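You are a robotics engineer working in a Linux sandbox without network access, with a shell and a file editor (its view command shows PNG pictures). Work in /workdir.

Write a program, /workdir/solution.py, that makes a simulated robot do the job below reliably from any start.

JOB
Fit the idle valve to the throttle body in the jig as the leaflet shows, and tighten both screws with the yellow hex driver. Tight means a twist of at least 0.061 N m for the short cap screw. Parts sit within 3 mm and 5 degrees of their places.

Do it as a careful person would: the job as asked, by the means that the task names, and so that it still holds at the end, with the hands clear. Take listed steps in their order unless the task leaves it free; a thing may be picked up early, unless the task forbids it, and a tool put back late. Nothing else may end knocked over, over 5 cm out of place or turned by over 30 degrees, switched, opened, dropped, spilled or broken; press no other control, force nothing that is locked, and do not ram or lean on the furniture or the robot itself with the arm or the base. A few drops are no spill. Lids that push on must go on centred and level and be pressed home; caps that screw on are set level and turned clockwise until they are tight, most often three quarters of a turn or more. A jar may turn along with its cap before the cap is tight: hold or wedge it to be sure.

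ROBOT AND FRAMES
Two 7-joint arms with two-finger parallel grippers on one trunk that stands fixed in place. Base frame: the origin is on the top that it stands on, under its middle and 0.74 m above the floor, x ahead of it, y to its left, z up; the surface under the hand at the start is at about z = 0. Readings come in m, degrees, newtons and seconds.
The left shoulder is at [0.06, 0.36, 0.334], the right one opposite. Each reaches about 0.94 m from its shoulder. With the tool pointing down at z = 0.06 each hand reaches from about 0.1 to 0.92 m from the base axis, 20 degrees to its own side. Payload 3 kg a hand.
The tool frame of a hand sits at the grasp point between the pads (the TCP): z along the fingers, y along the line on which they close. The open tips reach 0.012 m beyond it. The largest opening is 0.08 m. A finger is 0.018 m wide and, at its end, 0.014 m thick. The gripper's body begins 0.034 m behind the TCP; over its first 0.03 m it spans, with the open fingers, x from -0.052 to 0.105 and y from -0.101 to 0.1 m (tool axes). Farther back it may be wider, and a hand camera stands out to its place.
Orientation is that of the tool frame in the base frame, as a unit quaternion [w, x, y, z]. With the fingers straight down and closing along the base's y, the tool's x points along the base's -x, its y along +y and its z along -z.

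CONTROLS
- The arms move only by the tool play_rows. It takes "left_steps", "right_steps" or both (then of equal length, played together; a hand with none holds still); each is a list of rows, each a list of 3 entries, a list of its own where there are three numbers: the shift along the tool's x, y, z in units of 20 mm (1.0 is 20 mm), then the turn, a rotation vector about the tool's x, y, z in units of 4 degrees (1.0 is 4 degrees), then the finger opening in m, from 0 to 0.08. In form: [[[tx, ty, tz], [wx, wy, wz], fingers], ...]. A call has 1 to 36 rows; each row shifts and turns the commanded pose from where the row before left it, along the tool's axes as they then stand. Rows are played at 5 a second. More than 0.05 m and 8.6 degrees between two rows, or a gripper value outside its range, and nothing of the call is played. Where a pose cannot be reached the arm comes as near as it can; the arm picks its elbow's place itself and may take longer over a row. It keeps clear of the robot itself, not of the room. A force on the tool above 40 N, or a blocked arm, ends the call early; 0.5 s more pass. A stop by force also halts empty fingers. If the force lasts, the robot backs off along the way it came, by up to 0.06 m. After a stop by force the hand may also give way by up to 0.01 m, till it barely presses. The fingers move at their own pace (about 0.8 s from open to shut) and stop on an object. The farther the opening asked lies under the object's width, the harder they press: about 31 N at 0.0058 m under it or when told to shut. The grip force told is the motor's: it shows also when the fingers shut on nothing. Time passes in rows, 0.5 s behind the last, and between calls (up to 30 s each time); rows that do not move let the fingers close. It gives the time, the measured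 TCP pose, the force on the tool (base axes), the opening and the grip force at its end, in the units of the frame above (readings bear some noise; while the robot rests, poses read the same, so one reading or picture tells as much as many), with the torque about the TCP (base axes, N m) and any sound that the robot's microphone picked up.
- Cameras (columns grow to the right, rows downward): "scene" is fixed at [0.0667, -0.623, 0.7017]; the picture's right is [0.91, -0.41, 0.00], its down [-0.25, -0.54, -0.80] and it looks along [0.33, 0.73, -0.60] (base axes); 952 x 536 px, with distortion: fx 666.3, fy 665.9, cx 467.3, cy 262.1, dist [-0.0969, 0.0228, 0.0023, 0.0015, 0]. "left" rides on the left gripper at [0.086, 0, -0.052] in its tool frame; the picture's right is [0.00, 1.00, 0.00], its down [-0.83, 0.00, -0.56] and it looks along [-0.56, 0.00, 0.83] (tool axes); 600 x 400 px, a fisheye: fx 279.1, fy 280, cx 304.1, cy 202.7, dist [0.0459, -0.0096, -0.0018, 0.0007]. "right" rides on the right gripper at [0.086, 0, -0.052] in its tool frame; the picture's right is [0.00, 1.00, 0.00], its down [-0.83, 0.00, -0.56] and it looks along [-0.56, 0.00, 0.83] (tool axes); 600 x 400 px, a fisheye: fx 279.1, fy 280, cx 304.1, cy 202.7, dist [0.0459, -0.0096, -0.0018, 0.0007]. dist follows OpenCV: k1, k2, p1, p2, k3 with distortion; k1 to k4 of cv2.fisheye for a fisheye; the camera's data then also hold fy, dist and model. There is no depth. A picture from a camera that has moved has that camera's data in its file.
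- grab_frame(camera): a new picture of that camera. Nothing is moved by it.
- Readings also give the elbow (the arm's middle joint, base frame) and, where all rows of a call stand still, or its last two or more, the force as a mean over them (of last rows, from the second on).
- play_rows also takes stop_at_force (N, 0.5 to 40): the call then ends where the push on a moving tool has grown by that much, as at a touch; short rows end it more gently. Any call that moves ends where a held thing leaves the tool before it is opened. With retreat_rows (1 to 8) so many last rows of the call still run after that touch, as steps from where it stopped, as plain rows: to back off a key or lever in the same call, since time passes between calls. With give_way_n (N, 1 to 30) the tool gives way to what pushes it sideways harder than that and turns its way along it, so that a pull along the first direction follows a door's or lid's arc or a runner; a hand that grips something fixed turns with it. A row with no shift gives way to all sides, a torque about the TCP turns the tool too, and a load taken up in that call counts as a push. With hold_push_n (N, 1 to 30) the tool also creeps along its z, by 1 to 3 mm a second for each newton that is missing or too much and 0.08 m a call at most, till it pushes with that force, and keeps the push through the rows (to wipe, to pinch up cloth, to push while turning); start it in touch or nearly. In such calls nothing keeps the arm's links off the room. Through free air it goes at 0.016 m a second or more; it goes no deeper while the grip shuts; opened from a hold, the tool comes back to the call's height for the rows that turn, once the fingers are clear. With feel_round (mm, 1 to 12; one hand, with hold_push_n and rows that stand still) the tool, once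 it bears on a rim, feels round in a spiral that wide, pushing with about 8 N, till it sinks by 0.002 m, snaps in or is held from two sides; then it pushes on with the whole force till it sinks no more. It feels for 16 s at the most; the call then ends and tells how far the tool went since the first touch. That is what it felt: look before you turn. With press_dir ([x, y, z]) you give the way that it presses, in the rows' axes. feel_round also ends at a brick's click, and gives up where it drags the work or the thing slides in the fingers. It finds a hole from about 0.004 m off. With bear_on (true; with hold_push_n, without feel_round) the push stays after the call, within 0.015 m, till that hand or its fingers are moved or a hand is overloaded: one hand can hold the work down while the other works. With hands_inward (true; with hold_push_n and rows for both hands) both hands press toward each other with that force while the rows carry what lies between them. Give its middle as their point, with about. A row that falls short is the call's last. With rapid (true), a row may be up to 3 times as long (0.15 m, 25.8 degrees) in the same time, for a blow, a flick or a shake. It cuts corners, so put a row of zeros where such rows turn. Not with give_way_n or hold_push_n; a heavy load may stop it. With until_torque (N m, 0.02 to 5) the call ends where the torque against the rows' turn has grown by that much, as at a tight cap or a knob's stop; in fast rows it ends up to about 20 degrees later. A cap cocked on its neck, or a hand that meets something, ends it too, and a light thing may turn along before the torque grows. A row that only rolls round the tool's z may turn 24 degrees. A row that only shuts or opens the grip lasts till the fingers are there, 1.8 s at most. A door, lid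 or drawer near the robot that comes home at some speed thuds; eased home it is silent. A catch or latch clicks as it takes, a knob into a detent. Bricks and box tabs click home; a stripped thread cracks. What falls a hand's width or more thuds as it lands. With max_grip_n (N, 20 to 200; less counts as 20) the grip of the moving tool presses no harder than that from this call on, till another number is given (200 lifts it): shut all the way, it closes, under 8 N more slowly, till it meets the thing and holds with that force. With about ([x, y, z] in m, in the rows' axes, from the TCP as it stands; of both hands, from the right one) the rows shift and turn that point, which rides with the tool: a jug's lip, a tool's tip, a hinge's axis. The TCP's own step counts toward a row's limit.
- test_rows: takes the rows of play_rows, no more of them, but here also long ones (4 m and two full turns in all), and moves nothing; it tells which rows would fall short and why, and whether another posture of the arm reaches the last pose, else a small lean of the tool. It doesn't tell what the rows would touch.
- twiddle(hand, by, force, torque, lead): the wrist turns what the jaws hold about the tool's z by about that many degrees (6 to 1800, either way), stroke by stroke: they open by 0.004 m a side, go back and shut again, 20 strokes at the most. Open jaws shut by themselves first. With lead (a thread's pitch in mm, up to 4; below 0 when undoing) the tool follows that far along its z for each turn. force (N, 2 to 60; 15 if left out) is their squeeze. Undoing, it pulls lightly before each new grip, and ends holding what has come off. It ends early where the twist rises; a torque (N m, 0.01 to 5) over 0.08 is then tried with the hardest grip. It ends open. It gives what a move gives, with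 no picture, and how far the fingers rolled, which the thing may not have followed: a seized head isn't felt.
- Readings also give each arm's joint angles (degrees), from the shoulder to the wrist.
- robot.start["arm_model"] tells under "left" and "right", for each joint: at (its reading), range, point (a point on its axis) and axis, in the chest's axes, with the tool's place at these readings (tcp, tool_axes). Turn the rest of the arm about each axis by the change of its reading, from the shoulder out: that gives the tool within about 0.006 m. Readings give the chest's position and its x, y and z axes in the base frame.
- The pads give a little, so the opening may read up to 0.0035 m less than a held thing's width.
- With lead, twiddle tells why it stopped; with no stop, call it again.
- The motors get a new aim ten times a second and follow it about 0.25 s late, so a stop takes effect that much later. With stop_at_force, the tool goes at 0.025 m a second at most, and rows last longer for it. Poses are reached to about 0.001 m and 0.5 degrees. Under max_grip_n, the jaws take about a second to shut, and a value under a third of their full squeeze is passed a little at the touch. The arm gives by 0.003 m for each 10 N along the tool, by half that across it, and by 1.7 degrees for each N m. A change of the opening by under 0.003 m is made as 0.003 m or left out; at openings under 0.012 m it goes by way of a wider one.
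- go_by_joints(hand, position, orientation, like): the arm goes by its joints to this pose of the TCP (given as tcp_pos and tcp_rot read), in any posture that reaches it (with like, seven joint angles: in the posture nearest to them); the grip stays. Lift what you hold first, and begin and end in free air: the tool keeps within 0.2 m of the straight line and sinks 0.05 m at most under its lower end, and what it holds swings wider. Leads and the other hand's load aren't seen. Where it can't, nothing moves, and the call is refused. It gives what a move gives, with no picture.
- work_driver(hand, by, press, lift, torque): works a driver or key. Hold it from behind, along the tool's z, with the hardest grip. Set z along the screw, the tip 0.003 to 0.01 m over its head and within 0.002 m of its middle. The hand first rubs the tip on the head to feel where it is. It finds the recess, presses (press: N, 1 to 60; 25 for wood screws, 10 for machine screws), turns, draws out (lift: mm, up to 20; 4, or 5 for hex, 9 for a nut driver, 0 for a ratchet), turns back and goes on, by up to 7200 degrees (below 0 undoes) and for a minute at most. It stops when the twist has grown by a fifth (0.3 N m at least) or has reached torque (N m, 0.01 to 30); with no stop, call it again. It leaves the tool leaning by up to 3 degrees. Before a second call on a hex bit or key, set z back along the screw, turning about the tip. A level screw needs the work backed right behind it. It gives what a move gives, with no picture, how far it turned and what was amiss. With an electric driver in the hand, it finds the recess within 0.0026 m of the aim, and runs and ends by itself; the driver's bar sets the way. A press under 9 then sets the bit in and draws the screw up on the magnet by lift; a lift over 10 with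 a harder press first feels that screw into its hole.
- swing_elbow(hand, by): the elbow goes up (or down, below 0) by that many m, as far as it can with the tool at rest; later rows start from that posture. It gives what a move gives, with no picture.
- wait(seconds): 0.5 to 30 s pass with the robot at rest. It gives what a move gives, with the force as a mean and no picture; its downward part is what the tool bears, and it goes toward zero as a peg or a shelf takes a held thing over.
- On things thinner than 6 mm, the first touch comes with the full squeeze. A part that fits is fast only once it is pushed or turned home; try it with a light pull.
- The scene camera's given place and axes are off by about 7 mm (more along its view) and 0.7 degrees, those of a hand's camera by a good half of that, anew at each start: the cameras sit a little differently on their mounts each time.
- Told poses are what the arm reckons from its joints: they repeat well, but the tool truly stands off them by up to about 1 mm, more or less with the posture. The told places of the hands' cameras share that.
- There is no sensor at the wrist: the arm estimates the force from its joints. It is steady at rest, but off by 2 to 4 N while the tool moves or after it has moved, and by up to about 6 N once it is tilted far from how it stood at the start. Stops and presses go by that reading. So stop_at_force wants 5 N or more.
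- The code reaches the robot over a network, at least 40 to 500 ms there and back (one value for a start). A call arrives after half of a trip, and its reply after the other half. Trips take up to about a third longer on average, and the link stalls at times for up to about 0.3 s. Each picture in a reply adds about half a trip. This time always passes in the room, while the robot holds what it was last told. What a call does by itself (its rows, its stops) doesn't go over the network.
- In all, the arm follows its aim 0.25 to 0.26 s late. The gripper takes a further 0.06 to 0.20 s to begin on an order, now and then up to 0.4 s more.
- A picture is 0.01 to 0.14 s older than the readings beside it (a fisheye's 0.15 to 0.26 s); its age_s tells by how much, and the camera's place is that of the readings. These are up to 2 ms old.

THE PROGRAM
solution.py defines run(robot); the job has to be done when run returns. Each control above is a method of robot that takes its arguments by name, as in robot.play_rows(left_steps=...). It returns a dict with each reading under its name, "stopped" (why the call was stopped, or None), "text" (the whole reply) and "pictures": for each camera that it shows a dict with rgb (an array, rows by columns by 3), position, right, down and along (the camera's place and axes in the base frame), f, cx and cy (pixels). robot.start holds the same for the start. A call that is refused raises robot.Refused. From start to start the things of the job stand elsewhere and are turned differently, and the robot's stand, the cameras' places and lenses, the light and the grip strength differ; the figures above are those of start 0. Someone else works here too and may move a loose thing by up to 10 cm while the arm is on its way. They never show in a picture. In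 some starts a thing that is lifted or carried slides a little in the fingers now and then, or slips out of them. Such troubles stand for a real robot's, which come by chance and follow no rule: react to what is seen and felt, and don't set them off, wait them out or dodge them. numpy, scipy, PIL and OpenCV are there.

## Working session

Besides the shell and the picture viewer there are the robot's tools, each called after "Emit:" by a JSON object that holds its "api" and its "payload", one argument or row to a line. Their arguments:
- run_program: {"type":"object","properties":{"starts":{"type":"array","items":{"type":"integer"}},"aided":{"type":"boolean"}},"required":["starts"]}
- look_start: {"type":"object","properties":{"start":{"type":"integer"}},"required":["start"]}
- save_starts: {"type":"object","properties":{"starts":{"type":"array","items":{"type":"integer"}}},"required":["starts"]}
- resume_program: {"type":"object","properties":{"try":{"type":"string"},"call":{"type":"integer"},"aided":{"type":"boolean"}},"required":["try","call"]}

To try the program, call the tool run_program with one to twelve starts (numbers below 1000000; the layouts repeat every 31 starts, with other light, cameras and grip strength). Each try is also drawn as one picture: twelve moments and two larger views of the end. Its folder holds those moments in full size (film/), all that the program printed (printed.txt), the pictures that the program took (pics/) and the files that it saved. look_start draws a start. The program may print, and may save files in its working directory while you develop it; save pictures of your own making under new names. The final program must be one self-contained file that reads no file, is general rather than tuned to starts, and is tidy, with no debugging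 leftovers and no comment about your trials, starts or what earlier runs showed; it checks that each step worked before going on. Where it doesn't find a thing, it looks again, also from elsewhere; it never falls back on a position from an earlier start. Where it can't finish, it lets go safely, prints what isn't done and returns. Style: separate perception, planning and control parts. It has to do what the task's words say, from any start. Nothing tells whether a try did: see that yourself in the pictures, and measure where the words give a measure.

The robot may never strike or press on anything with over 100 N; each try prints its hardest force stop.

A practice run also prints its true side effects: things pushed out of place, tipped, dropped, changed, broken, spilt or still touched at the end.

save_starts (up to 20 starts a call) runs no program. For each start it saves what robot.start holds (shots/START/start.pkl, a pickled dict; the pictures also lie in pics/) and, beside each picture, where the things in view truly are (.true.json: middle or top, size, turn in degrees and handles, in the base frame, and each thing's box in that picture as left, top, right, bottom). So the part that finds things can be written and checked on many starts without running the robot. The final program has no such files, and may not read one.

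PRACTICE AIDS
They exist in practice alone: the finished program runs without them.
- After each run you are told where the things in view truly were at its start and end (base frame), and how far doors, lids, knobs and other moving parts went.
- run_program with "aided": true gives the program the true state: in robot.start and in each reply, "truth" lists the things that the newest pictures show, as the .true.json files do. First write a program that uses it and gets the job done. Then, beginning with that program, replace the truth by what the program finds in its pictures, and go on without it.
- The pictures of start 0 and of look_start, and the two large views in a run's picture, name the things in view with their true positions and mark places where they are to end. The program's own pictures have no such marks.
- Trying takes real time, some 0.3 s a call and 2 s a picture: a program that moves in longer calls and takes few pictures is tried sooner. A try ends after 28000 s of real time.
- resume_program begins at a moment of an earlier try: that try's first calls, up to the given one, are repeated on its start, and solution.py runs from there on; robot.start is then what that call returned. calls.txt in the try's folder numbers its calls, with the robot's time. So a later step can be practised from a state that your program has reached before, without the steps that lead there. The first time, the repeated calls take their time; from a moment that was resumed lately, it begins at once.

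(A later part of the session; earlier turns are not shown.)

```bash
cd /workdir && cat src/d_planning.py
```

```text
# ======================================================================================
# Planning: postures, collision checks and routes
# ======================================================================================

ROOM = 0.03             # clearances beyond this count alike
TRAVEL_MARGIN = 0.015
LIMIT_MARGIN = np.radians(7)
LIFT = 0.11             # how far above a part the hand begins to come straight down
CARRY_HEIGHT = 0.165    # of a part's lower end, where it begins to come straight down
LEANING = 2.0           # the cost of a level hand against one that points down
RELEASE = 0.008         # by how much the fingers open to let go


class Chain:
    """The kinematics and the bulk of one arm. Postures are joint angles in radians."""

    EASY = np.radians([0, 10, 0, 120, 0, 65, -45])
    STRAIN = np.array([0.3, 0.6, 0.8, 0.2, 0.35, 0.4, 0.15])

    def __init__(self, model, chest):
        self.reference = np.radians(model["at"])
        self.low, self.high = np.radians(model["range"]).T + [[LIMIT_MARGIN], [-LIMIT_MARGIN]]
        self.points = apply(chest, np.array(model["point"]))
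        self.axes = unit(np.array(model["axis"]) @ chest[:3, :3].T)
        self.tool = chest @ frame(np.array(model["tool_axes"]).T, model["tcp"])
        self.generators = np.zeros((7, 4, 4))
        self.generators[:, :3, :3] = np.cross(np.eye(3), self.axes[:, None])
        self.generators[:, :3, 3] = np.cross(self.points, self.axes)
        self.limbs = self._limbs()
        shoulder = self.points[1]
        self.pedestal = Thing("pedestal", [limb(shoulder * [1, 1, 0], shoulder + 0.04 * Z, 0.11)])

    def _limbs(self):
        """Stretches of the arm: the joint that each rides on, its two ends and its radius."""
        shoulder, upper, elbow, wrist, flange = self.points[[1, 2, 3, 5, 6]]
        back = self.axes[4] * np.sign(self.axes[4] @ (elbow - wrist))
        knuckle = flange + self.axes[6] * (self.axes[6] @ (wrist - flange))
        return [(2, (shoulder + upper) / 2, upper, 0.07),
                (2, elbow - 0.05 * self.axes[3], elbow + 0.05 * self.axes[3], 0.07),
                (4, wrist + 0.384 * back, wrist + 0.2 * back, 0.065),
                (4, wrist + 0.2 * back, wrist + 0.08 * back, 0.08),
                (4, wrist - 0.07 * self.axes[5], wrist + 0.07 * self.axes[5], 0.06),
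                (5, wrist, knuckle + 0.03 * unit(knuckle - flange), 0.06),
                (5, knuckle, (knuckle + flange) / 2, 0.052)]

    def links(self, postures):
        """For each joint, how the link behind it has moved from the reference posture."""
        moved, links = np.eye(4), []
        for generator, change in zip(self.generators, (np.atleast_2d(postures) - self.reference).T):
            change = change[:, None, None]
            moved = moved @ (np.eye(4) + np.sin(change) * generator + (1 - np.cos(change)) * (generator @ generator))
            links.append(moved)
        return links

    def tools(self, postures):
        return self.links(postures)[-1] @ self.tool

    def spheres(self, postures):
        """Centres (postures by spheres by 3) and radii of spheres that cover the arm."""
        links, shares = self.links(postures), np.linspace(0, 1, 4)[:, None]
        centres = [apply(links[joint], start + shares * (end - start)) for joint, start, end, _ in self.limbs]
        return np.concatenate(centres, 1), np.repeat([radius for *_, radius in self.limbs], len(shares))

    def body(self, posture):
        links = self.links(posture)
        return Thing("arm", [limb(*apply(links[joint][0], np.array([start, end])), radius)
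                             for joint, start, end, radius in self.limbs])

    def solve(self, goals, seeds, rounds=40):
        """Postures near the seeds that reach the goals, and which of them do."""
        postures = seeds.copy()
        for step in range(rounds):
            links = self.links(postures)
            tools = links[-1] @ self.tool
            spin = np.cross(tools[:, :3, :3], goals[:, :3, :3], axis=1).sum(2) / 2
            size = np.linalg.norm(spin, axis=1, keepdims=True) + 1e-12
            cosine = ((tools[:, :3, :3] * goals[:, :3, :3]).sum((1, 2))[:, None] - 1) / 2
            error = np.hstack([goals[:, :3, 3] - tools[:, :3, 3], 0.3 * spin / size * np.arctan2(size, cosine)])
            axes = np.stack([link[:, :3, :3] @ axis for link, axis in zip(links, self.axes)], 1)
            points = np.concatenate([apply(link, point[None]) for link, point in zip(links, self.points)], 1)
            jacobian = np.concatenate([np.cross(axes, tools[:, None, :3, 3] - points), 0.3 * axes], 2)
            ease = np.clip(np.minimum(postures - self.low, self.high - postures) / 0.3, 0.05, 1)[:, :, None]
            pull = (0.15 if step < rounds - 10 else 0) * (seeds - postures)[:, :, None]
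            forward = jacobian.transpose(0, 2, 1)
            effort = np.linalg.solve(forward @ (ease * jacobian) + 3e-4 * np.eye(6), error[:, :, None] - forward @ pull)
            change = (pull + ease * jacobian @ effort)[:, :, 0]
            change /= np.maximum(1, np.abs(change).max(1, keepdims=True) / 0.35)
            postures = np.clip(postures + change, self.low, self.high)
        return postures, (np.linalg.norm(error, axis=1) < MM) & (postures[:, 3] > np.radians(35))

    def seeds(self, goal):
        """Postures to start from, with the elbow and the hand turned in different ways."""
        outward = apply(goal, -0.2 * Z) - self.points[0]
        seeds = []
        for swing, roll in itertools.product((-55, 0, 55), (-105, 0, 105)):
            seed = self.EASY + np.radians([0, 0, swing, 0, 0, 0, roll])
            seed[0] = self.axes[0, 2] * np.arctan2(outward[1], outward[0]) - 0.8 * seed[2]
            seeds.append(seed)
        return seeds

    def strain(self, postures):
        spare = np.minimum(postures - self.low, self.high - postures)
        return ((postures - self.EASY) ** 2 @ self.STRAIN) + np.exp(-spare / 0.12).sum(-1)


@dataclass
class Hand:
    """What the planner has to know of an arm: its posture, its opening and what it holds."""
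    side: str
    posture: np.ndarray
    opening: float
    load: Thing = None      # placed in the tool's frame


@dataclass
class Choice:
    """The option that was chosen: an arm's poses, and its posture at the first of them."""
    side: str
    index: int
    poses: list
    posture: np.ndarray
    cost: float


def looking(eye, target, roll, rise=10, aside=0):
    """The tool's pose at which its camera, at eye, sees target so many degrees above and beside the picture's middle."""
    return aligned(target - eye, eye, Y) @ turn(Z, roll) @ turn(Y, aside) @ turn(X, -rise) @ inverse(CAMERA)


@dataclass
class Seat:
    """Where a part is to go."""
    pose: np.ndarray            # the part's, when it is home
    mouth: float                # the height at which its lower end comes to the way in
    brim: float = -1.0          # the pads keep above this height; the part drops the rest of the way
    spins: range = range(0, 360, 15)
    entry: Thing = None         # a loose part with a hole that it has to go through first
    guided: bool = True         # it goes into or over something, and is not merely laid down

    def release(self, grip):
        """The part's pose at which a hand that has it in this grip lets go."""
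        pads = apply(self.pose @ inverse(grip), PAD)[:, 2].min()
        return raised(self.pose, max(0, self.brim + 1.2 * MM - pads))

    def axis(self, height):
        """The point at which a part's lower end has to be at that height."""
        point = self.pose[:3, 3]
        if self.entry and height > self.mouth - 2 * MM:
            holes = apply(self.entry.pose, np.array([X, -X]) * POST_Y * MM)
            point = holes[np.linalg.norm(holes - point, axis=1).argmin()]
        return np.r_[point[:2], height]

    def holds(self, part):
        return apart(part.pose, self.pose) < 2.2 * MM and angle(part.pose[:3, 2], Z) < 8

    def home(self, part):
        """A part that this seat holds, turned as it was seen. The seat's own place is known better."""
        return part.at(aligned(Z, self.pose[:3, 3], part.pose[:3, 0]))


@dataclass
class Transfer:
    """How one arm takes a part to a seat."""
    grip: np.ndarray        # the part's pose in the tool's frame
    opening: float
    widths: tuple           # the least and the most that the opening may read once the part is held
    pick: Choice
    seats: list
    cost: float


def eyes_round(target, distance, slant, bearings=()):
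    """Places for a camera round a target, and how ill each fits the wish. Slant counts from the vertical."""
    eyes, costs = [], []
    for scale, tilt, way in itertools.product((1, 1.2, 1.5, 2), (-24, -12, 0, 12), range(0, 360, 20)):
        eyes.append(target + scale * distance * apply(turn(heading(way + 90), slant + tilt), Z))
        astray = min((angle(heading(way), heading(bearing)) for bearing in bearings), default=0)
        costs.append(5 * np.log(scale) + (tilt / 20) ** 2 + (astray / 35) ** 2)
    return np.array(eyes), np.array(costs)


def stances(part, neck):
    """The part's pose spun in each way that lets the pads close level. Poses in one list share their grips."""
    if abs(part.pose[2, 2]) > 0.9 or len(neck.spins) == 2:
        return [[part.pose @ turn(Z, spin) for spin in neck.spins]]
    level = np.degrees(np.arctan2(part.pose[2, 1], part.pose[2, 0]))
    return [[part.pose @ turn(Z, level + spin)] for spin in (0, 180)]


def best_grip(pose, neck, lean, floor):
    """A part's pose in the tool's frame with the most of its neck between the pads, and what that grip lacks."""
    axes = turn(Y, 180 + lean)[:3, :3]
    axis, up = axes[:, 2], axes @ pose[2, :3]
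    origins = (grid(np.arange(-16, 16.1, 0.5), [0], np.arange(-6, 22, 0.5)) - np.mean(neck.span) * axis) * MM
    line = origins[:, None] + np.linspace(*neck.span, 21)[:, None] * axis * MM
    depths = np.minimum(line - PAD.min(0), PAD.max(0) - line)[..., ::2].min(2) / MM
    length = np.ptp(neck.span)
    contact = ramp(depths, 0, 2.2).mean(1) * length / min(length, 11)
    pads = PAD - origins[:, None]
    bare = (pads @ axis).min(1) / MM
    lack = (4 * (1 - contact.clip(0, 1)) + 0.3 * (1 - ramp(depths, 0, 9).mean(1)) + 0.8 * ramp(bare, *neck.bare[::-1])
            + 10 * np.abs(line[..., 0].mean(1)))
    lack[(contact < 0.5) | (bare < neck.bare[0]) | ((pads @ up).min(1) + pose[2, 3] < floor + 0.6 * MM)
         | (origins[:, 2] + neck.top * MM * axis[2] < -30.6 * MM)] = np.inf
    return frame(axes, origins[lack.argmin()]), lack.min()


def pinches(part, floor, settings):
    """Tool poses that take a lying part between the pads at any angle, with their openings and what each lacks.

    A setting is spin, lean and roll of the hand (degrees) and its shift across and along the pads (mm).
    """
    poses = np.tile(np.eye(4), (len(settings), 1, 1))
    poses[:, :3, :3] = Rotation.from_euler("ZYX", settings[:, :3] + [0, 180, 0], degrees=True).as_matrix()
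    axes, core = poses[:, :3, :3], apply(part.pose, 0.62 * part.bounds[1][2] * Z)
    inner = np.column_stack([settings[:, 3:] * MM, np.zeros(len(settings))])
    openings = 2 * np.abs((part.corners - core) @ axes[:, :, 1].T + inner[:, 1]).max(0) + 4 * MM
    openings = openings.clip(0.013)
    sag = 9 * MM * np.abs(axes[:, 2, 0]) + (openings / 2 + 14 * MM) * np.abs(axes[:, 2, 1]) - 12 * MM * axes[:, 2, 2]
    inner[:, 2] = (core[2] - floor - 0.6 * MM - sag - (inner * axes[:, 2]).sum(1)) / axes[:, 2, 2]
    poses[:, :3, 3] = core - (axes @ inner[:, :, None])[:, :, 0]
    bite = np.minimum(inner - PAD.min(0), PAD.max(0) - inner)[:, ::2].min(1) / MM
    lack = 3 * np.exp(0.8 - bite.clip(-3)) + (settings[:, 1] / 60) ** 2 + np.abs(settings[:, 4]) / 30
    return poses, openings, lack + 1000 * (openings - WIDE_OPEN).clip(0)


def spare_seats(part, side, things, spins=range(1)):
    """Places on the open table at which an arm can lay a part down the way up that it is."""
    spots = grid(np.arange(0.18, 0.46, 0.02), np.arange(-0.44, 0.45, 0.02), [0.008])
    room = np.min([thing.distance(spots, 0.1) for thing in things if thing is not TABLE], 0)
    merits = room - 0.12 * np.linalg.norm(spots - [0.32, 0.12 if side == "left" else -0.12, 0], axis=1)
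    centred = shift(-np.r_[part.middle[:2], part.corners[:, 2].min() - 0.7 * MM]) @ part.pose
    seats = []
    for _ in range(2):
        spot = spots[merits.argmax()] * [1, 1, 0]
        merits[np.linalg.norm(spots - spot, axis=1) < 0.1] = -np.inf
        seats += [Seat(shift(spot) @ turn(Z, yaw) @ centred, 0.03, 0.0, spins, guided=False) for yaw in range(0, 360, 30)]
    return seats


class Planner:
    def __init__(self, start):
        chest = frame(np.array(start["chest axes"]).T, start["chest position"])
        self.chains = {side: Chain(start["arm_model"][side], chest) for side in SIDES}
        self.random = np.random.default_rng(0)

    def bulk(self, hand):
        """An arm as things in the room."""
        chain = self.chains[hand.side]
        tool = chain.tools(hand.posture)[0]
        things = [chain.body(hand.posture), PALM.at(tool), fingers(round(hand.opening, 3)).at(tool)]
        return things + ([hand.load.at(tool @ hand.load.pose)] if hand.load else [])

    @staticmethod
    def _gap(points, radii, things):
        """For each row of points, the least room between the spheres round them and the things."""
        flat, radii = points.reshape(-1, 3), np.broadcast_to(radii, points.shape[:2])
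        gaps = np.min([thing.distance(flat, ROOM + radii.max()) for thing in things], 0)
        return np.minimum((gaps.reshape(radii.shape) - radii).min(1), ROOM)

    def hand_room(self, poses, openings, things, load=None, fine=True):
        """The clearance of a hand at each pose. The palm counts as 2 mm larger than it is."""
        parts = [fingers(0).shell((4 if fine else 12) * MM), PALM.shell((9 if fine else 22) * MM),
                 load.shell(8 * MM) if load else np.zeros((0, 3))]
        points, kinds = np.vstack(parts), np.repeat(range(3), [len(part) for part in parts])
        spread = np.outer((kinds == 0) * np.sign(points[:, 1]) / 2, Y)
        poses, openings = np.asarray(poses), np.broadcast_to(openings, len(poses))[:, None, None]
        return np.concatenate([self._gap(apply(poses[k:k + 100], points + openings[k:k + 100] * spread),
                                         (kinds == 1) * 2 * MM, things) for k in range(0, len(poses), 100)])

    def arm_room(self, side, postures, things):
        chain = self.chains[side]
        centres, radii = chain.spheres(postures)
        return np.minimum(self._gap(centres, radii, [thing for thing in things if thing is not chain.pedestal]),
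                          self._gap(centres[:, 12:], radii[12:], [chain.pedestal]))

    def postures(self, hand, stages, things):
        """For each list of poses, the best posture at the first one from which the arm gets to all.

        Gives the postures and their costs, which are infinite where there is none.
        """
        chain, stages = self.chains[hand.side], np.asarray(stages)
        seeds = np.array([chain.seeds(poses[0]) + [hand.posture] for poses in stages])
        goals = np.repeat(stages, seeds.shape[1], axis=0)
        first, good = chain.solve(goals[:, 0], seeds.reshape(-1, 7))
        costs = 0.3 * np.abs(first - hand.posture).max(1)
        postures = first.copy()
        for stage in range(stages.shape[1]):
            alive = np.flatnonzero(good)
            if not len(alive):
                break
            if stage:
                postures[alive], good[alive] = chain.solve(goals[alive, stage], postures[alive], rounds=14)
            room = self.arm_room(hand.side, postures[alive], things)
            good[alive] &= room > 0
            costs[alive] += (chain.strain(postures[alive]) + 1 - room / ROOM) / stages.shape[1]
        costs = np.where(good, costs, np.inf).reshape(len(stages), -1)
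        return first.reshape(seeds.shape)[np.arange(len(stages)), costs.argmin(1)], costs.min(1)

    def choose(self, hand, stages, costs, things, most=480):
        """Of several lists of poses with their costs, the best that the arm can follow, or None."""
        order = [k for k in np.argsort(costs) if np.isfinite(costs[k])][:most]
        best = None
        for first in range(0, len(order), 40):
            batch = order[first:first + 40]
            if best and best.cost < costs[batch[0]] + 1:
                break
            postures, strains = self.postures(hand, [stages[k] for k in batch], things)
            totals = costs[batch] + strains
            k = totals.argmin()
            if totals[k] < (best.cost if best else np.inf):
                best = Choice(hand.side, batch[k], list(stages[batch[k]]), postures[k], totals[k])
        return best

    def viewpoint(self, hand, points, eyes, costs, things, screens):
        """Where to hold the hand so that its camera, at one of the eyes, sees points past the screens."""
        hidden = np.array([np.any([screen.hides(points, eye) for screen in screens], 0).mean() for eye in eyes])
        cramped = np.min([thing.distance(eyes, ROOM) for thing in things], 0) < ROOM
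        costs = np.where(cramped | (hidden > 0.7), np.inf, costs + 12 * hidden)
        order, best = np.argsort(costs)[:np.isfinite(costs).sum()], None
        aims = [(roll + 10 * k, *aim) for k, aim in enumerate(((10, 0), (26, 0), (12, 28), (12, -28)))
                for roll in range(0, 360, 40)]
        for first in range(0, len(order), 20):
            batch = order[first:first + 20]
            if best and best.cost < costs[batch[0]] + 2:
                break
            poses = np.array([looking(eyes[k], points.mean(0), *aim) for k in batch for aim in aims])
            room = self.hand_room(poses, hand.opening, things, hand.load, fine=False)
            totals = np.add.outer(costs[batch], [(abs(aside) + rise - 10) / 60 for _, rise, aside in aims]).ravel()
            totals = np.where(room > TRAVEL_MARGIN, totals + 1 - room / ROOM + 0.6 * (1 + poses[:, 2, 2]), np.inf)
            choices = [best, self.choose(hand, poses[:, None], totals, things, most=120)]
            best = min(filter(None, choices), key=lambda choice: choice.cost, default=None)
        return best

    def sweep(self, hand, poses):
        """The room that an empty arm takes up while it goes through poses."""
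        things, postures = [], hand.posture[None]
        for pose in poses:
            postures, _ = self.chains[hand.side].solve(pose[None], postures, rounds=14)
            things += [self.chains[hand.side].body(postures[0]), PALM.at(pose), fingers(round(hand.opening, 3)).at(pose)]
        return things

    def descent(self, hand, ends, heights, things, openings, costs=0.0):
        """Of several poses for a hand to come straight down to, each from its height, the best, or None."""
        ends = np.asarray(ends)
        heights, openings = np.broadcast_to(heights, len(ends)), np.broadcast_to(openings, len(ends))
        costs = costs + LEANING * (1 + ends[:, 2, 2])
        for rise, least, ample in ((0, 0.2, 0.3), (2, 1, 2.5), (6, 1, 6), (14, 1, 12), (30, 1.5, 20), (60, 2, 20)):
            alive = np.flatnonzero(np.isfinite(costs))
            if len(alive):
                poses = [raised(ends[k], min(rise * MM, heights[k])) for k in alive]
                room = self.hand_room(poses, openings[alive], things) / MM
                costs[alive] += np.where(room > least, 0.8 * ramp(room, ample, least) ** 2, np.inf)
        return self.choose(hand, [[raised(end, height), end] for end, height in zip(ends, heights)], costs, things)

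    def placing(self, hand, grip, width, seats, things):
        """The best seat for a part in this grip, spun as the part will be, and the way down to it; or None."""
        seats = [replace(seat, pose=seat.pose @ turn(Z, spin)) for seat in seats for spin in seat.spins]
        releases = np.array([seat.release(grip) for seat in seats])
        heights = np.minimum([seat.mouth + 0.06 for seat in seats], CARRY_HEIGHT) - releases[:, 2, 3]
        choice = self.descent(hand, releases @ inverse(grip), heights, things, width + RELEASE)
        return choice and (seats[choice.index], choice)

    def transfer(self, hand, part, necks, floors, seats, things):
        """The best way for an arm to take a part by a neck to one of the seats, or None."""
        options, best = [], None
        for neck, floor in itertools.product(necks, floors):
            for poses, lean in itertools.product(stances(part, neck), neck.leans):
                grip, lack = best_grip(poses[0], neck, lean, floor)
                placed = [seat.pose @ turn(Z, spin) for seat in seats[:2] for spin in seat.spins]
                downs = [-(np.array(ends) @ inverse(grip))[:, 2, 2].min() for ends in (poses, placed)]
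                if np.isfinite(lack) and downs[0] > 0.45 and downs[1] > 0:
                    options.append((lack + LEANING * (2 - sum(downs)), lack, neck, grip, poses))
        for least, lack, neck, grip, poses in sorted(options, key=lambda option: option[0]):
            if best and best.cost < least + 2:
                break
            width = neck.width * MM
            openings = np.repeat([width + 12 * MM, width + 5.5 * MM], len(poses))
            pick = self.descent(hand, np.array(poses * 2) @ inverse(grip), LIFT, things + [part], openings,
                                np.repeat([0, 1.2], len(poses)))
            placing = pick and self.placing(hand, grip, width, seats, things)
            cost = lack + pick.cost + placing[1].cost if placing else np.inf
            if cost < (best.cost if best else np.inf):
                best = Transfer(grip, openings[pick.index], (width - neck.slack * MM, width + 1.5 * MM), pick, seats, cost)
        return best

    def rough_picks(self, part, floor, things):
        """Pinches that get at a part in a tight corner, found by trying and improving, with openings and costs."""
        def rate(settings, fine):
            poses, openings, costs = pinches(part, floor, settings)
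            above = raised(poses, 3 * MM)
            room = np.minimum(self.hand_room(above, openings, things, fine=fine),
                              self.hand_room(above, openings / 3, things, fine=False)) / MM
            return costs + np.maximum(3.3 - room, 0) ** 1.5

        reach = np.array([180, 60, 10, 9, 25])
        settings = self.random.uniform(-reach, reach, (6000, 5))
        settings = settings[np.argsort(pinches(part, floor, settings)[2])[:2500]]
        settings = settings[np.argsort(rate(settings, False))[:40]]
        for step in np.geomspace(1, 0.12, 16):
            changes = self.random.normal(0, step, (8, 40, 5)) * [12, 9, 3, 2, 5]
            tries = np.concatenate([[settings], settings + changes])
            settings = tries[rate(tries.reshape(-1, 5), step < 0.3).reshape(9, 40).argmin(0), np.arange(40)]
        return *pinches(part, floor, settings)[:2], rate(settings, True)

    def rescue(self, hand, part, picks, things):
        """The best way for an arm to take a part to the open table by one of the rough picks, or None."""
        poses, openings, costs = picks
        pick = self.descent(hand, poses, LIFT, things, openings, costs)
        if pick:
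            grip = inverse(poses[pick.index]) @ part.pose
            grip = shift(-part.at(grip).middle * Y) @ grip
            return Transfer(grip, openings[pick.index], (2.5 * MM, WIDE_OPEN), pick, spare_seats(part, hand.side, things), pick.cost)
        return None

    def _exits(self, chain, posture):
        """Postures with the hand drawn up or back, and with the elbow swung."""
        tool = chain.tools(posture)[0]
        goals = [raised(tool @ shift(-back * Z), up) for up, back in ((0.05, 0), (0.14, 0), (0, 0.07), (0.07, 0.07))]
        postures, good = chain.solve(np.array(goals), np.tile(posture, (len(goals), 1)), rounds=20)
        return postures[good]

    def route(self, hand, goal, things, detour=False):
        """Postures that lead to the goal with straight, free joint moves between them, or None."""
        chain, start = self.chains[hand.side], hand.posture

        def room(postures):
            return np.minimum(self.hand_room(chain.tools(postures), hand.opening, things, hand.load, fine=False),
                              self.arm_room(hand.side, postures, things) + TRAVEL_MARGIN / 2)

        ends = np.array([start, goal])
        room_at_ends = room(ends) - 2 * MM

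        def free(one, other):
            path = np.linspace(one, other, 2 + int(np.abs(other - one).max() / np.radians(1.5)))
            wanted = (room_at_ends + 0.03 * np.abs(path[:, None] - ends).max(2)).min(1).clip(None, TRAVEL_MARGIN)
            return all((room(path[part]) >= wanted[part]).all() for part in (slice(None, None, 6), slice(None)))

        if not detour and free(start, goal):
            return [goal]
        trees = [[[end]] + [[end, node] for node in self._exits(chain, end) if free(end, node)] for end in ends]
        links = [] if detour else list(itertools.product(*trees))[1:]
        for one, other in sorted(links, key=lambda pair: len(pair[0]) + len(pair[1])):
            if free(one[-1], other[-1]):
                return (one + other[::-1])[1:]
        for attempt in range(800):
            grown, other = trees[attempt % 2], trees[1 - attempt % 2]
            centre = start + self.random.random() * (goal - start) if attempt % 6 < 4 else grown[-1][-1]
            sample = centre + self.random.normal(0, 0.25 + attempt / 800, 7)
            branch = min(grown, key=lambda path: np.linalg.norm(path[-1] - sample))
            step = sample - branch[-1]
            node = np.clip(branch[-1] + step * min(1, 0.8 / np.abs(step).max()), chain.low, chain.high)
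            if not free(branch[-1], node):
                continue
            grown.append(branch + [node])
            twig = min(other, key=lambda path: np.linalg.norm(path[-1] - node))
            if free(node, twig[-1]):
                path = grown[-1] + twig[::-1]
                path = path[::-1] if attempt % 2 else path
                return path[1:] if detour else self._shortened(path, free)[1:]
        return None

    @staticmethod
    def _shortened(path, free):
        kept, place = [path[0]], 0
        while place < len(path) - 1:
            place = next(k for k in range(len(path) - 1, place, -1) if k == place + 1 or free(path[place], path[k]))
            kept.append(path[place])
        return kept

    def hops(self, side, start, route):
        """A route cut into joint moves in which the tool keeps close to a straight line."""
        chain, hops = self.chains[side], []
        for one, other in zip([start] + route, route):
            for count in range(1, 9):
                path = np.linspace(one, other, 2 * count + 1)
                places = chain.tools(path)[:, :3, 3]
                if np.linalg.norm(places[1::2] - (places[:-1:2] + places[2::2]) / 2, axis=1).max() < 0.04:
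                    break
            hops += list(path[2::2])
        return hops
```

```bash
cd /workdir && cat src/e_control.py; sed -n 272,290p src/f_job.py
```

```text
# ======================================================================================
# Control
# ======================================================================================

class Setback(Exception):
    """A step did not go as planned. It may be tried again."""


class Refusal(Setback):
    """The robot would not take a call, and nothing has moved."""


class Impasse(Exception):
    """A step cannot be done, and trying it again will not help."""


class Link:
    """The line to the robot. It keeps the newest readings."""

    def __init__(self, robot):
        self.robot, self.readings = robot, robot.start

    def call(self, control, **arguments):
        try:
            self.readings = getattr(self.robot, control)(**arguments)
        except self.robot.Refused as refusal:
            raise Refusal(f"{control} was refused: {refusal}") from refusal
        return self.readings["stopped"] or ""

    def picture(self, camera):
        return self.robot.grab_frame(camera=camera)["pictures"][camera]


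class Arm:
    """Moves one arm. Small steps vanish in the readings' noise, so it keeps the commanded pose itself."""

    ROWS_PER_CALL = 36

    def __init__(self, link, side):
        self.link, self.side = link, side
        self.aim = self.pose
        self.opening = min(self.gap, WIDE_OPEN)
        self.load = None

    def _reading(self, name):
        return np.array(self.link.readings[f"{self.side}_{name}"])

    @property
    def pose(self):
        return frame(Rotation.from_quat(np.roll(self._reading("tcp_rot"), -1)).as_matrix(), self._reading("tcp_pos"))

    @property
    def gap(self):
        return float(self._reading("finger_gap"))

    @property
    def twisting(self):
        """The torque that resists a clockwise turn about the tool's z."""
        return -self._reading("wrist_torque") @ self.pose[:3, 2]

    @property
    def hand(self):
        return Hand(self.side, np.radians(self._reading("joint angles")), self.gap, self.load)

    @property
    def held(self):
        return self.load.at(self.pose @ self.load.pose)

    def holding(self, pose):
        """The tool's pose at which the held part is at pose."""
        return pose @ inverse(self.load.pose)

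    def _judge(self, stopped):
        """Raise for the stops that were not asked for."""
        if "left the tool" in stopped:
            self.aim, self.load = self.pose, None
            raise Setback("it slipped out of the fingers")
        if stopped and "asked" not in stopped:
            self.aim = self.pose
            raise Setback(stopped)

    def hop(self, pose, posture):
        """Go to a pose by a straight joint move."""
        stopped = self.link.call("go_by_joints", hand=self.side, position=pose[:3, 3].tolist(),
                                 orientation=np.roll(Rotation.from_matrix(pose[:3, :3]).as_quat(), 1).tolist(),
                                 like=np.degrees(posture).tolist())
        self.aim = pose
        self._judge(stopped)

    def _row(self, goal):
        """The row that takes the aim to goal, rounded as the robot rounds it."""
        change = difference(self.aim, goal)
        move, spin = np.round(change[:3], 4), np.round(np.degrees(change[3:]), 2)
        self.aim = self.aim @ twist(np.r_[move, np.radians(spin)])
        return [(move / 0.02).tolist(), (spin / 4).tolist(), self.opening]

    def _rows(self, goal, pace):
        start = self.aim
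        change = difference(start, goal)
        count = int(max(np.linalg.norm(change[:3]) / pace, np.degrees(np.linalg.norm(change[3:])) / 6)) + 1
        return [self._row(start @ twist(change * k / count)) for k in range(1, count + 1)]

    def _pause(self, rows):
        return [[[0, 0, 0], [0, 0, 0], self.opening]] * rows

    def _play(self, rows, **options):
        for first in range(0, len(rows), self.ROWS_PER_CALL):
            steps = {f"{self.side}_steps": rows[first:first + self.ROWS_PER_CALL]}
            stopped = self.link.call("play_rows", **steps, **options)
            self._judge(stopped)
            if stopped:
                return True
        return False

    def _check_arrival(self):
        if apart(self.pose, self.aim) > 6 * MM:
            self.aim = self.pose
            raise Setback(f"the {self.side} hand fell short of its aim")

    def move(self, *poses, pace=0.015):
        """Go through the poses in straight lines, by so many metres a row, and come to rest."""
        self._play([row for pose in poses for row in self._rows(pose, pace) + self._pause(1)])
        self._check_arrival()

    def feel(self, goal, force=6, pace=MM):
        """Go slowly toward goal till something is met. Gives the distance that was left."""
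        start = self.aim
        way = unit(goal[:3, 3] - start[:3, 3] - 1e-9 * Z)
        if self._play(self._rows(goal, pace) + self._pause(1), stop_at_force=force):
            self.aim = shift(way * (way @ (self.pose[:3, 3] - start[:3, 3]))) @ start
        return way @ (goal[:3, 3] - self.pose[:3, 3])

    def grip(self, opening):
        self.opening = float(opening)
        self._play(self._pause(1))

    def rise_to(self, height):
        if height > self.aim[2, 3]:
            self.move(raised(self.aim, height - self.aim[2, 3]))

    def roll(self, degrees, **options):
        """Turn the tool clockwise about its z, through the held part's lower end. Tells whether a torque ended it."""
        count, point = int(abs(degrees) / 20) + 1, self.load.pose[:3, 3].round(4)
        step = round(degrees / count, 2)
        self.aim = self.aim @ shift(point) @ turn(Z, step * count) @ shift(-point)
        stopped = self._play([[[0, 0, 0], [0, 0, step / 4], self.opening]] * count, about=point.tolist(), **options)
        if options:
            self.aim = self.pose if stopped else raised(self.aim, self.pose[2, 3] - self.aim[2, 3])
        return stopped


class Scene:
    """What is known to be where."""

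    def __init__(self):
        self.fixtures = []      # the jig and the holders
        self.others = []        # the leaflet and the driver in its stand
        self.loose = []         # parts as they were last seen lying about, the surest first
        self.fitted = []
        self.unknown = [LOW_AIR]

    @property
    def bench(self):
        return self.fixtures[0].pose

    @property
    def solid(self):
        return self.fixtures + self.others + self.fitted + self.loose

    def forget(self, part):
        """Strike out what was thought to be at a part's place."""
        for things in (self.others, self.loose, self.fitted):
            things[:] = [thing for thing in things
                         if thing.name != part.name or np.linalg.norm(thing.middle - part.middle) > 0.012]


class Crew:
    """Both arms, led round all that is known. One works while the other is parked or looks on."""

    def __init__(self, link, scene):
        self.link, self.scene, self.planner = link, scene, Planner(link.readings)
        self.arms = {side: Arm(link, side) for side in SIDES}
        self.trunk = [MAST] + [chain.pedestal for chain in self.planner.chains.values()]
        self.rests = {}
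        for side, way in zip(SIDES, (1, -1)):
            poses = np.array([[aligned(-Z, (0.3, 0.52 * way, 0.38), heading(yaw))] for yaw in (150, 180, 210)])
            self.rests[side] = self.planner.choose(self.arms[side].hand, poses, np.zeros(3), self.trunk + [LOW_AIR])

    def other(self, side):
        return self.arms[SIDES[side == "left"]]

    def parked(self, side):
        return apart(self.arms[side].pose, self.rests[side].poses[0]) < 0.01

    def obstacles(self, side, alone=False):
        """All that an arm has to keep clear of, now or once the other one is parked."""
        other = self.other(side).hand
        if alone:
            other = replace(other, posture=self.rests[other.side].posture)
        return [TABLE] + self.trunk + self.scene.solid + self.scene.unknown + self.planner.bulk(other)

    def nearest(self, point):
        """The arms, the one that is better placed for that point first."""
        return sorted(self.arms.values(), key=lambda arm: 0.12 * self.parked(arm.side)
                      + np.linalg.norm(point - self.planner.chains[arm.side].points[1]))

    def travel(self, choice):
        """Take an arm to the first of the chosen poses. If the robot refuses a way, another is tried."""
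        arm, chain = self.arms[choice.side], self.planner.chains[choice.side]
        for attempt in range(4):
            route = self.planner.route(arm.hand, choice.posture, self.obstacles(arm.side), detour=attempt > 0)
            if route is None:
                break
            with contextlib.suppress(Refusal):
                for posture in self.planner.hops(arm.side, arm.hand.posture, route)[:-1]:
                    arm.hop(chain.tools(posture)[0], posture)
                arm.hop(choice.poses[0], choice.posture)
                return
        raise Setback(f"there is no free way for the {arm.side} arm")

    def park(self, side):
        if not self.parked(side):
            self.travel(self.rests[side])

    def park_both(self):
        for side in ("right", "left", "right"):
            with contextlib.suppress(Setback):
                self.park(side)

    def go_alone(self, choice):
        self.park(self.other(choice.side).side)
        self.travel(choice)

    def _plan_to_free(self, part):
        """A plan that lays a part on the open table, because it cannot be fitted from the way it lies."""
        arms = self.crew.nearest(part.middle)
        things = self._obstacles(arms[0], part)
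        if part.pose[2, 2] < -0.9:
            lying = part.at(part.pose @ turn(Y, 90))
            plan = self.plan(part, NECKS[part.name], spare_seats(lying, arms[0].side, things, range(0, 360, 180)))
        else:
            picks = self.planner.rough_picks(part, floor_under(part.middle[None], self.scene.fixtures)[0], things)
            plans = [self.planner.rescue(arm.hand, part, picks, self._obstacles(arm, part)) for arm in arms]
            plan = min(filter(None, plans), key=lambda plan: plan.cost, default=None)
        if not plan:
            self.scene.forget(part)
            raise Setback("no hand gets at it")
        print(f"Moving the {part.name} to the open table first.")
        return plan

    def pick(self, part, plan):
```

```bash
cd /workdir && awk -F'[][ ]' '{c=substr($2,2)+0; if (c>=199 && c<=282) print}' runs/029_start47/log.txt | cut -c1-260; ls runs/029_start47 | head -80
```

```text
[c199 t407 r22] last look [0.08 0.59 0.  ] like 0.52
[c201 t410 r24]   feel left 0.1  tcp [-122.12  103.63   24.85] ax[ -1.    0.4 -57.3] x-23 err[ 0.41 -0.67  0.08] F[-0.6  1.4  0.5] gap 19.8
[c202 t412 r25]   feel left -0.1  tcp [-123.02  104.33   12.65] ax[ -1.    0.4 -57.3] x-23 err[-0.46  0.01 -0.11] F[-1.9  1.4  1.3] gap 19.8
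[c203 t414 r26]   grip 0.0 -> 7.2 21.2
[c204 t415 r28]   move held [-141.12  112.24   22.31] ax[ 52.6 -22.1   4.9] x157 err[0.16 0.05 0.08] F[-1.8  0.9  0.8] gap 7.2
[c205 t418 r30]   move held [-141.1   112.5   112.12] ax[ 52.6 -22.3   4.9] x159 err[ 0.2   0.23 -0.13] F[-1.3  0.5 -1.2] gap 7.2
[c205 t418 r30] seat [ 0.  24.1 97.5] ax[-0.   0.  57.3] x60 cost 4.5 0s
[c207 t424 r37]    travel left [ 365. -143.  186.] cost 4.5 [ 26.  28.  15. 123.  92.  74.  29.] off 1 6.7s
[c208 t430 r43]    travel right [ 374. -260.  129.] cost 3.2 [ -4.  19.  -1. 138.  40.  86.  83.] off 0 5.5s
[c209 t434 r46]   feel left 0.1  held [ -0.44  23.15 121.43] ax[-0.2  0.2 57.3] x60 err[0.07 0.23 0.04] F[-1.   4.4  2.8] gap 7.2
[c211 t434 r50] held screw like 0.48 views 2 at [ -0.4   23.39 122.58] ax[-0.3 -0.1 57.3] x60 change [ 0.23  0.08  1.15  0.02 -0.27  0.01] 1.0s
[c212 t437 r52]   move held [ -0.39  23.34 122.69] ax[-0.3  0.  57.3] x60 err[-0.19  0.38  0.14] F[-0.9  4.4  2.9] gap 7.2
[c213 t438 r53]   feel left 0.2  held [ -0.2   23.49 112.48] ax[-0.3 -0.1 57.3] x60 err[0.04 0.55 0.2 ] F[-1.5  4.3  3.1] gap 7.2
[c214 t441 r56]   feel left 4.6 STOPPED held [  0.    22.99 105.08] ax[-0.3 -0.1 57.3] x60 err[0.24 0.05 0.  ] F[-1.8  4.2  2.5] gap 7.2
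[c215 t442 r57]   move held [  0.    23.19 107.08] ax[-0.3 -0.1 57.3] x60 err[ 0.24  0.25 -0.01] F[-2.1  4.8  2.1] gap 7.2
[c216 t444 r58]   feel left -0.1  held [  0.5   24.09 107.08] ax[-0.3 -0.1 57.3] x60 err[ 0.4  -0.05  0.07] F[-2.   4.9  2.4] gap 7.2
[c217 t446 r60]   feel left 3.3 STOPPED held [  0.21  24.14 103.89] ax[-0.3  0.  57.3] x60 err[0.1  0.05 0.  ] F[-1.7  4.3  3.2] gap 7.2
[c218 t447 r61]   move held [  0.    24.09 105.88] ax[-0.3 -0.1 57.3] x60 err[-0.1  -0.05 -0.01] F[-2.4  4.9  3.1] gap 7.2
[c219 t448 r62]   move held [ -0.4   24.29 121.28] ax[-0.3 -0.1 57.3] x60 err[-0.48  0.18 -0.08] F[-1.3  5.   1.9] gap 7.2
[c220 t449 r64]   feel left -0.4  held [ -0.16  22.55 121.08] ax[-0.3 -0.  57.3] x60 err[ 0.02 -0.41 -0.27] F[-1.5  4.5  2. ] gap 7.2
[c222 t449 r67] held screw like 0.51 views 2 at [  0.09  22.49 121.85] ax[-0.2  0.3 57.3] x60 change [ 0.07 -0.25  0.77 -0.04  0.35  0.  ] 0.9s
[c223 t452 r69]   move held [ -0.54  23.12 122.05] ax[-0.1  0.2 57.3] x60 err[0.4  0.29 0.19] F[-0.9  4.4  1.9] gap 7.2
[c224 t454 r70]   feel left 0.4  held [ -0.74  22.78 112.76] ax[-0.1  0.4 57.3] x60 err[ 0.2  -0.01  0.34] F[-2.   4.4  2.8] gap 7.2
[c225 t457 r73]   feel left 4.7 STOPPED held [ -0.44  22.92 105.75] ax[-0.1  0.2 57.3] x60 err[0.5  0.09 0.  ] F[-1.5  4.   3.7] gap 7.2
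[c226 t458 r74]   move held [ -1.14  23.22 107.65] ax[-0.1  0.2 57.3] x60 err[-0.19  0.4  -0.11] F[-0.4  3.8  3.3] gap 7.2
[c227 t459 r75]   feel left 0.2  held [  0.95  23.92 107.35] ax[-0.1  0.2 57.3] x60 err[-0.19 -0.12 -0.43] F[-1.1  4.2  2.6] gap 7.2
[c228 t461 r78]   feel left -0.6  held [  0.31  23.69 101.27] ax[-0.   0.3 57.3] x60 err[-0.8  -0.35 -0.6 ] F[-2.9  4.4  4.2] gap 7.2
[c229 t462 r79]   grip 16.2 -> 16.2 0.1
[c233 t470 r84]    travel left [300. 520. 380.] cost 1.0 [-30. -51.  -3. 154.  -2.  76. -31.] off 0 2.6s
[c235 t476 r87]    travel right [ 404. -143.  184.] cost 1.1 [ 11.   3.  11. 139.  27.  65. -73.] off 8 3.6s
[c237 t479 r90]    travel right [369. -90. 169.] cost 0.8 [ 30.  18.  15. 122. -10.  85. -84.] off 0 1.2s
[c238 t479 r92] seated screw like 0.44 at [-0.16 23.97 98.12] ax[-0.1 -0.1 57.3] x60 0.4s
[c240 t484 r95]    travel right [ 406. -277.   80.] cost 0.8 [   7.    7.    6.  153.    6.   36. -110.] off 1 2.6s
[c242 t487 r99]    travel right [ 417. -298.   82.] cost 1.9 [  5.   4.   7. 160.  46.  17. -79.] off 1 1.5s
[c243 t487 r101]    examine screw 0.58 [  36. -127.    4.] tilt 81 2
[c243 t487 r101]    examine screw 0.58 [  36. -127.    4.] tilt 81 2
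[c243 t487 r101] inspect screw [  28.83 -120.      2.78] ax[ 40.2 -39.9   8.5] x45 9s
[c243 t487 r104] plan screw ('right', 'cost 6.9', 'open 20', 'grip', array([18.2 ,  0.  , 15.26]), 'lean 70', 'tilt 11', 'pickcost 2.2') 2s
[c244 t493 r106]   grip 20.2 -> 20.2 0.0
[c246 t498 r109]    travel right [ 404. -310.  124.] cost 2.2 [  6.  -5.   1. 160.  17.  33.  36.] off 1 3.1s
[c247 t502 r111]   feel left 0.0  tcp [  43.45 -134.62   49.15] ax[ -7.9   8.1 -56.2] x135 err[-0.17  0.06  0.03] F[-0.2 -0.2  0. ] gap 20.2
[c248 t502 r113] last look [ 0.46 -0.64  0.  ] like 0.43
[c250 t506 r115]   feel left 0.4  tcp [  43.95 -135.62   26.55] ax[ -7.9   8.1 -56.2] x135 err[ 0.01 -0.49  0.4 ] F[-0.9  0.9 -0.3] gap 20.2
[c251 t508 r116]   feel left 0.5  tcp [  44.05 -134.82   14.65] ax[ -7.9   8.1 -56.2] x135 err[0.11 0.31 0.54] F[ 0.2 -1.1  0.2] gap 20.2
[c252 t510 r117]   grip 0.0 -> 7.2 20.8
[c253 t511 r119]   move held [  28.68 -120.32   23.08] ax[ 40.2 -39.9   8.6] x-44 err[-0.48  0.1   0.34] F[-2.   0.2 -0.2] gap 7.2
[c254 t514 r121]   move held [  29.18 -120.51  112.68] ax[ 40.2 -39.9   8.6] x-44 err[ 0.01 -0.09 -0.06] F[0.  0.4 1.1] gap 7.2
[c254 t514 r121] seat [  0.  -24.1  97.5] ax[-0.   0.  57.3] x120 cost 4.8 0s
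[c255 t516 r123]   raised go_by_joints was refused: it found no way there; nothing moved
[c255 t516 r123] REFUSED right [3.5, -26.1, 0.8, 154.6, 10.3, 59.5, 43.2] [-5.6, 5.5, 4.4, 147.9, 53.6, 84.7, -157.1] other [-30.0, -51.0, -3.0, 154.0, -2.0, 76.0, -31.0] [ 404. -311.  264.] [ 364. -206.  187.]
[c259 t525 r132]    travel right [ 364. -206.  187.] cost 4.8 [  -4.    5.    3.  148.   54.   85. -157.] off 2 11.4s
[c264 t534 r142]    travel left [ 300. -165.  161.] cost 3.2 [  47.   24.   33.  127.  -95.   66. -135.] off 0 8.6s
[c265 t538 r144]   feel left -0.1  held [  0.51 -25.29 121.23] ax[-0.   0.  57.3] x120 err[ 0.04 -0.07 -0.09] F[ 1.9  1.1 -0.4] gap 7.2
[c267 t538 r148] held screw like 0.44 views 2 at [ -4.39 -15.49 125.81] ax[ 15.9 -28.1  47.3] x120 change [ 10.93  -0.62   4.59  -0.1  -34.36  -0.03] 1.1s
[c268 t542 r151]   move held [  0.71 -25.23 126.38] ax[ 0.1 -0.1 57.3] x120 err[ 0.22 -0.02  0.59] F[ 0.1  1.8 -0.1] gap 7.2
[c269 t544 r153]   feel left 0.5  held [  0.46 -25.7  112.89] ax[ 0.2 -0.2 57.3] x120 err[-0.04 -0.57  0.49] F[-0.9  0.5 -0.1] gap 7.2
[c270 t547 r157]   feel left 0.6  held [  0.65 -25.94 100.27] ax[ 0.  -0.1 57.3] x120 err[ 0.07 -0.75  0.57] F[ 0.5 -0.9  3.2] gap 7.2
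[c271 t548 r158]   grip 16.2 -> 16.2 0.1
[c277 t561 r166]    travel left [300. 520. 380.] cost 1.0 [-30. -51.  -3. 154.  -2.  76. -31.] off 0 5.6s
[c278 t563 r167]    travel right [ 405. -191.  184.] cost 0.6 [ 11.   0.   5. 141.  24.  67. -77.] off 4 1.2s
[c280 t566 r170]    travel right [ 361. -101.  161.] cost 0.9 [ 31.  19.  13. 122.  -9.  87. -73.] off 1 1.2s
[c281 t566 r172] seated screw like 0.10 at [  0.62 -22.39  95.88] ax[-0.1 -0.1 57.3] x120 0.4s
calls.txt
d0190_insp_screw.jpg
d0211_held_screw.jpg
d0222_held_screw.jpg
d0238_seat_screw.jpg
d0243_insp_screw.jpg
d0267_held_screw.jpg
d0281_seat_screw.jpg
d0292_insp_screw.jpg
d0299_insp_screw.jpg
d0331_insp_screw.jpg
d0355_insp_screw.jpg
d0380_insp_screw.jpg
d0406_held_screw.jpg
d0424_seat_screw.jpg
d0430_seat_driver.jpg
d0448_held_driver.jpg
d0451_held_driver.jpg
d0513_held_driver.jpg
d0516_held_driver.jpg
d0577_held_driver.jpg
d0596_seat_driver.jpg
dev.pkl
film
film.png
log.txt
pics
printed.txt
solution.py
```

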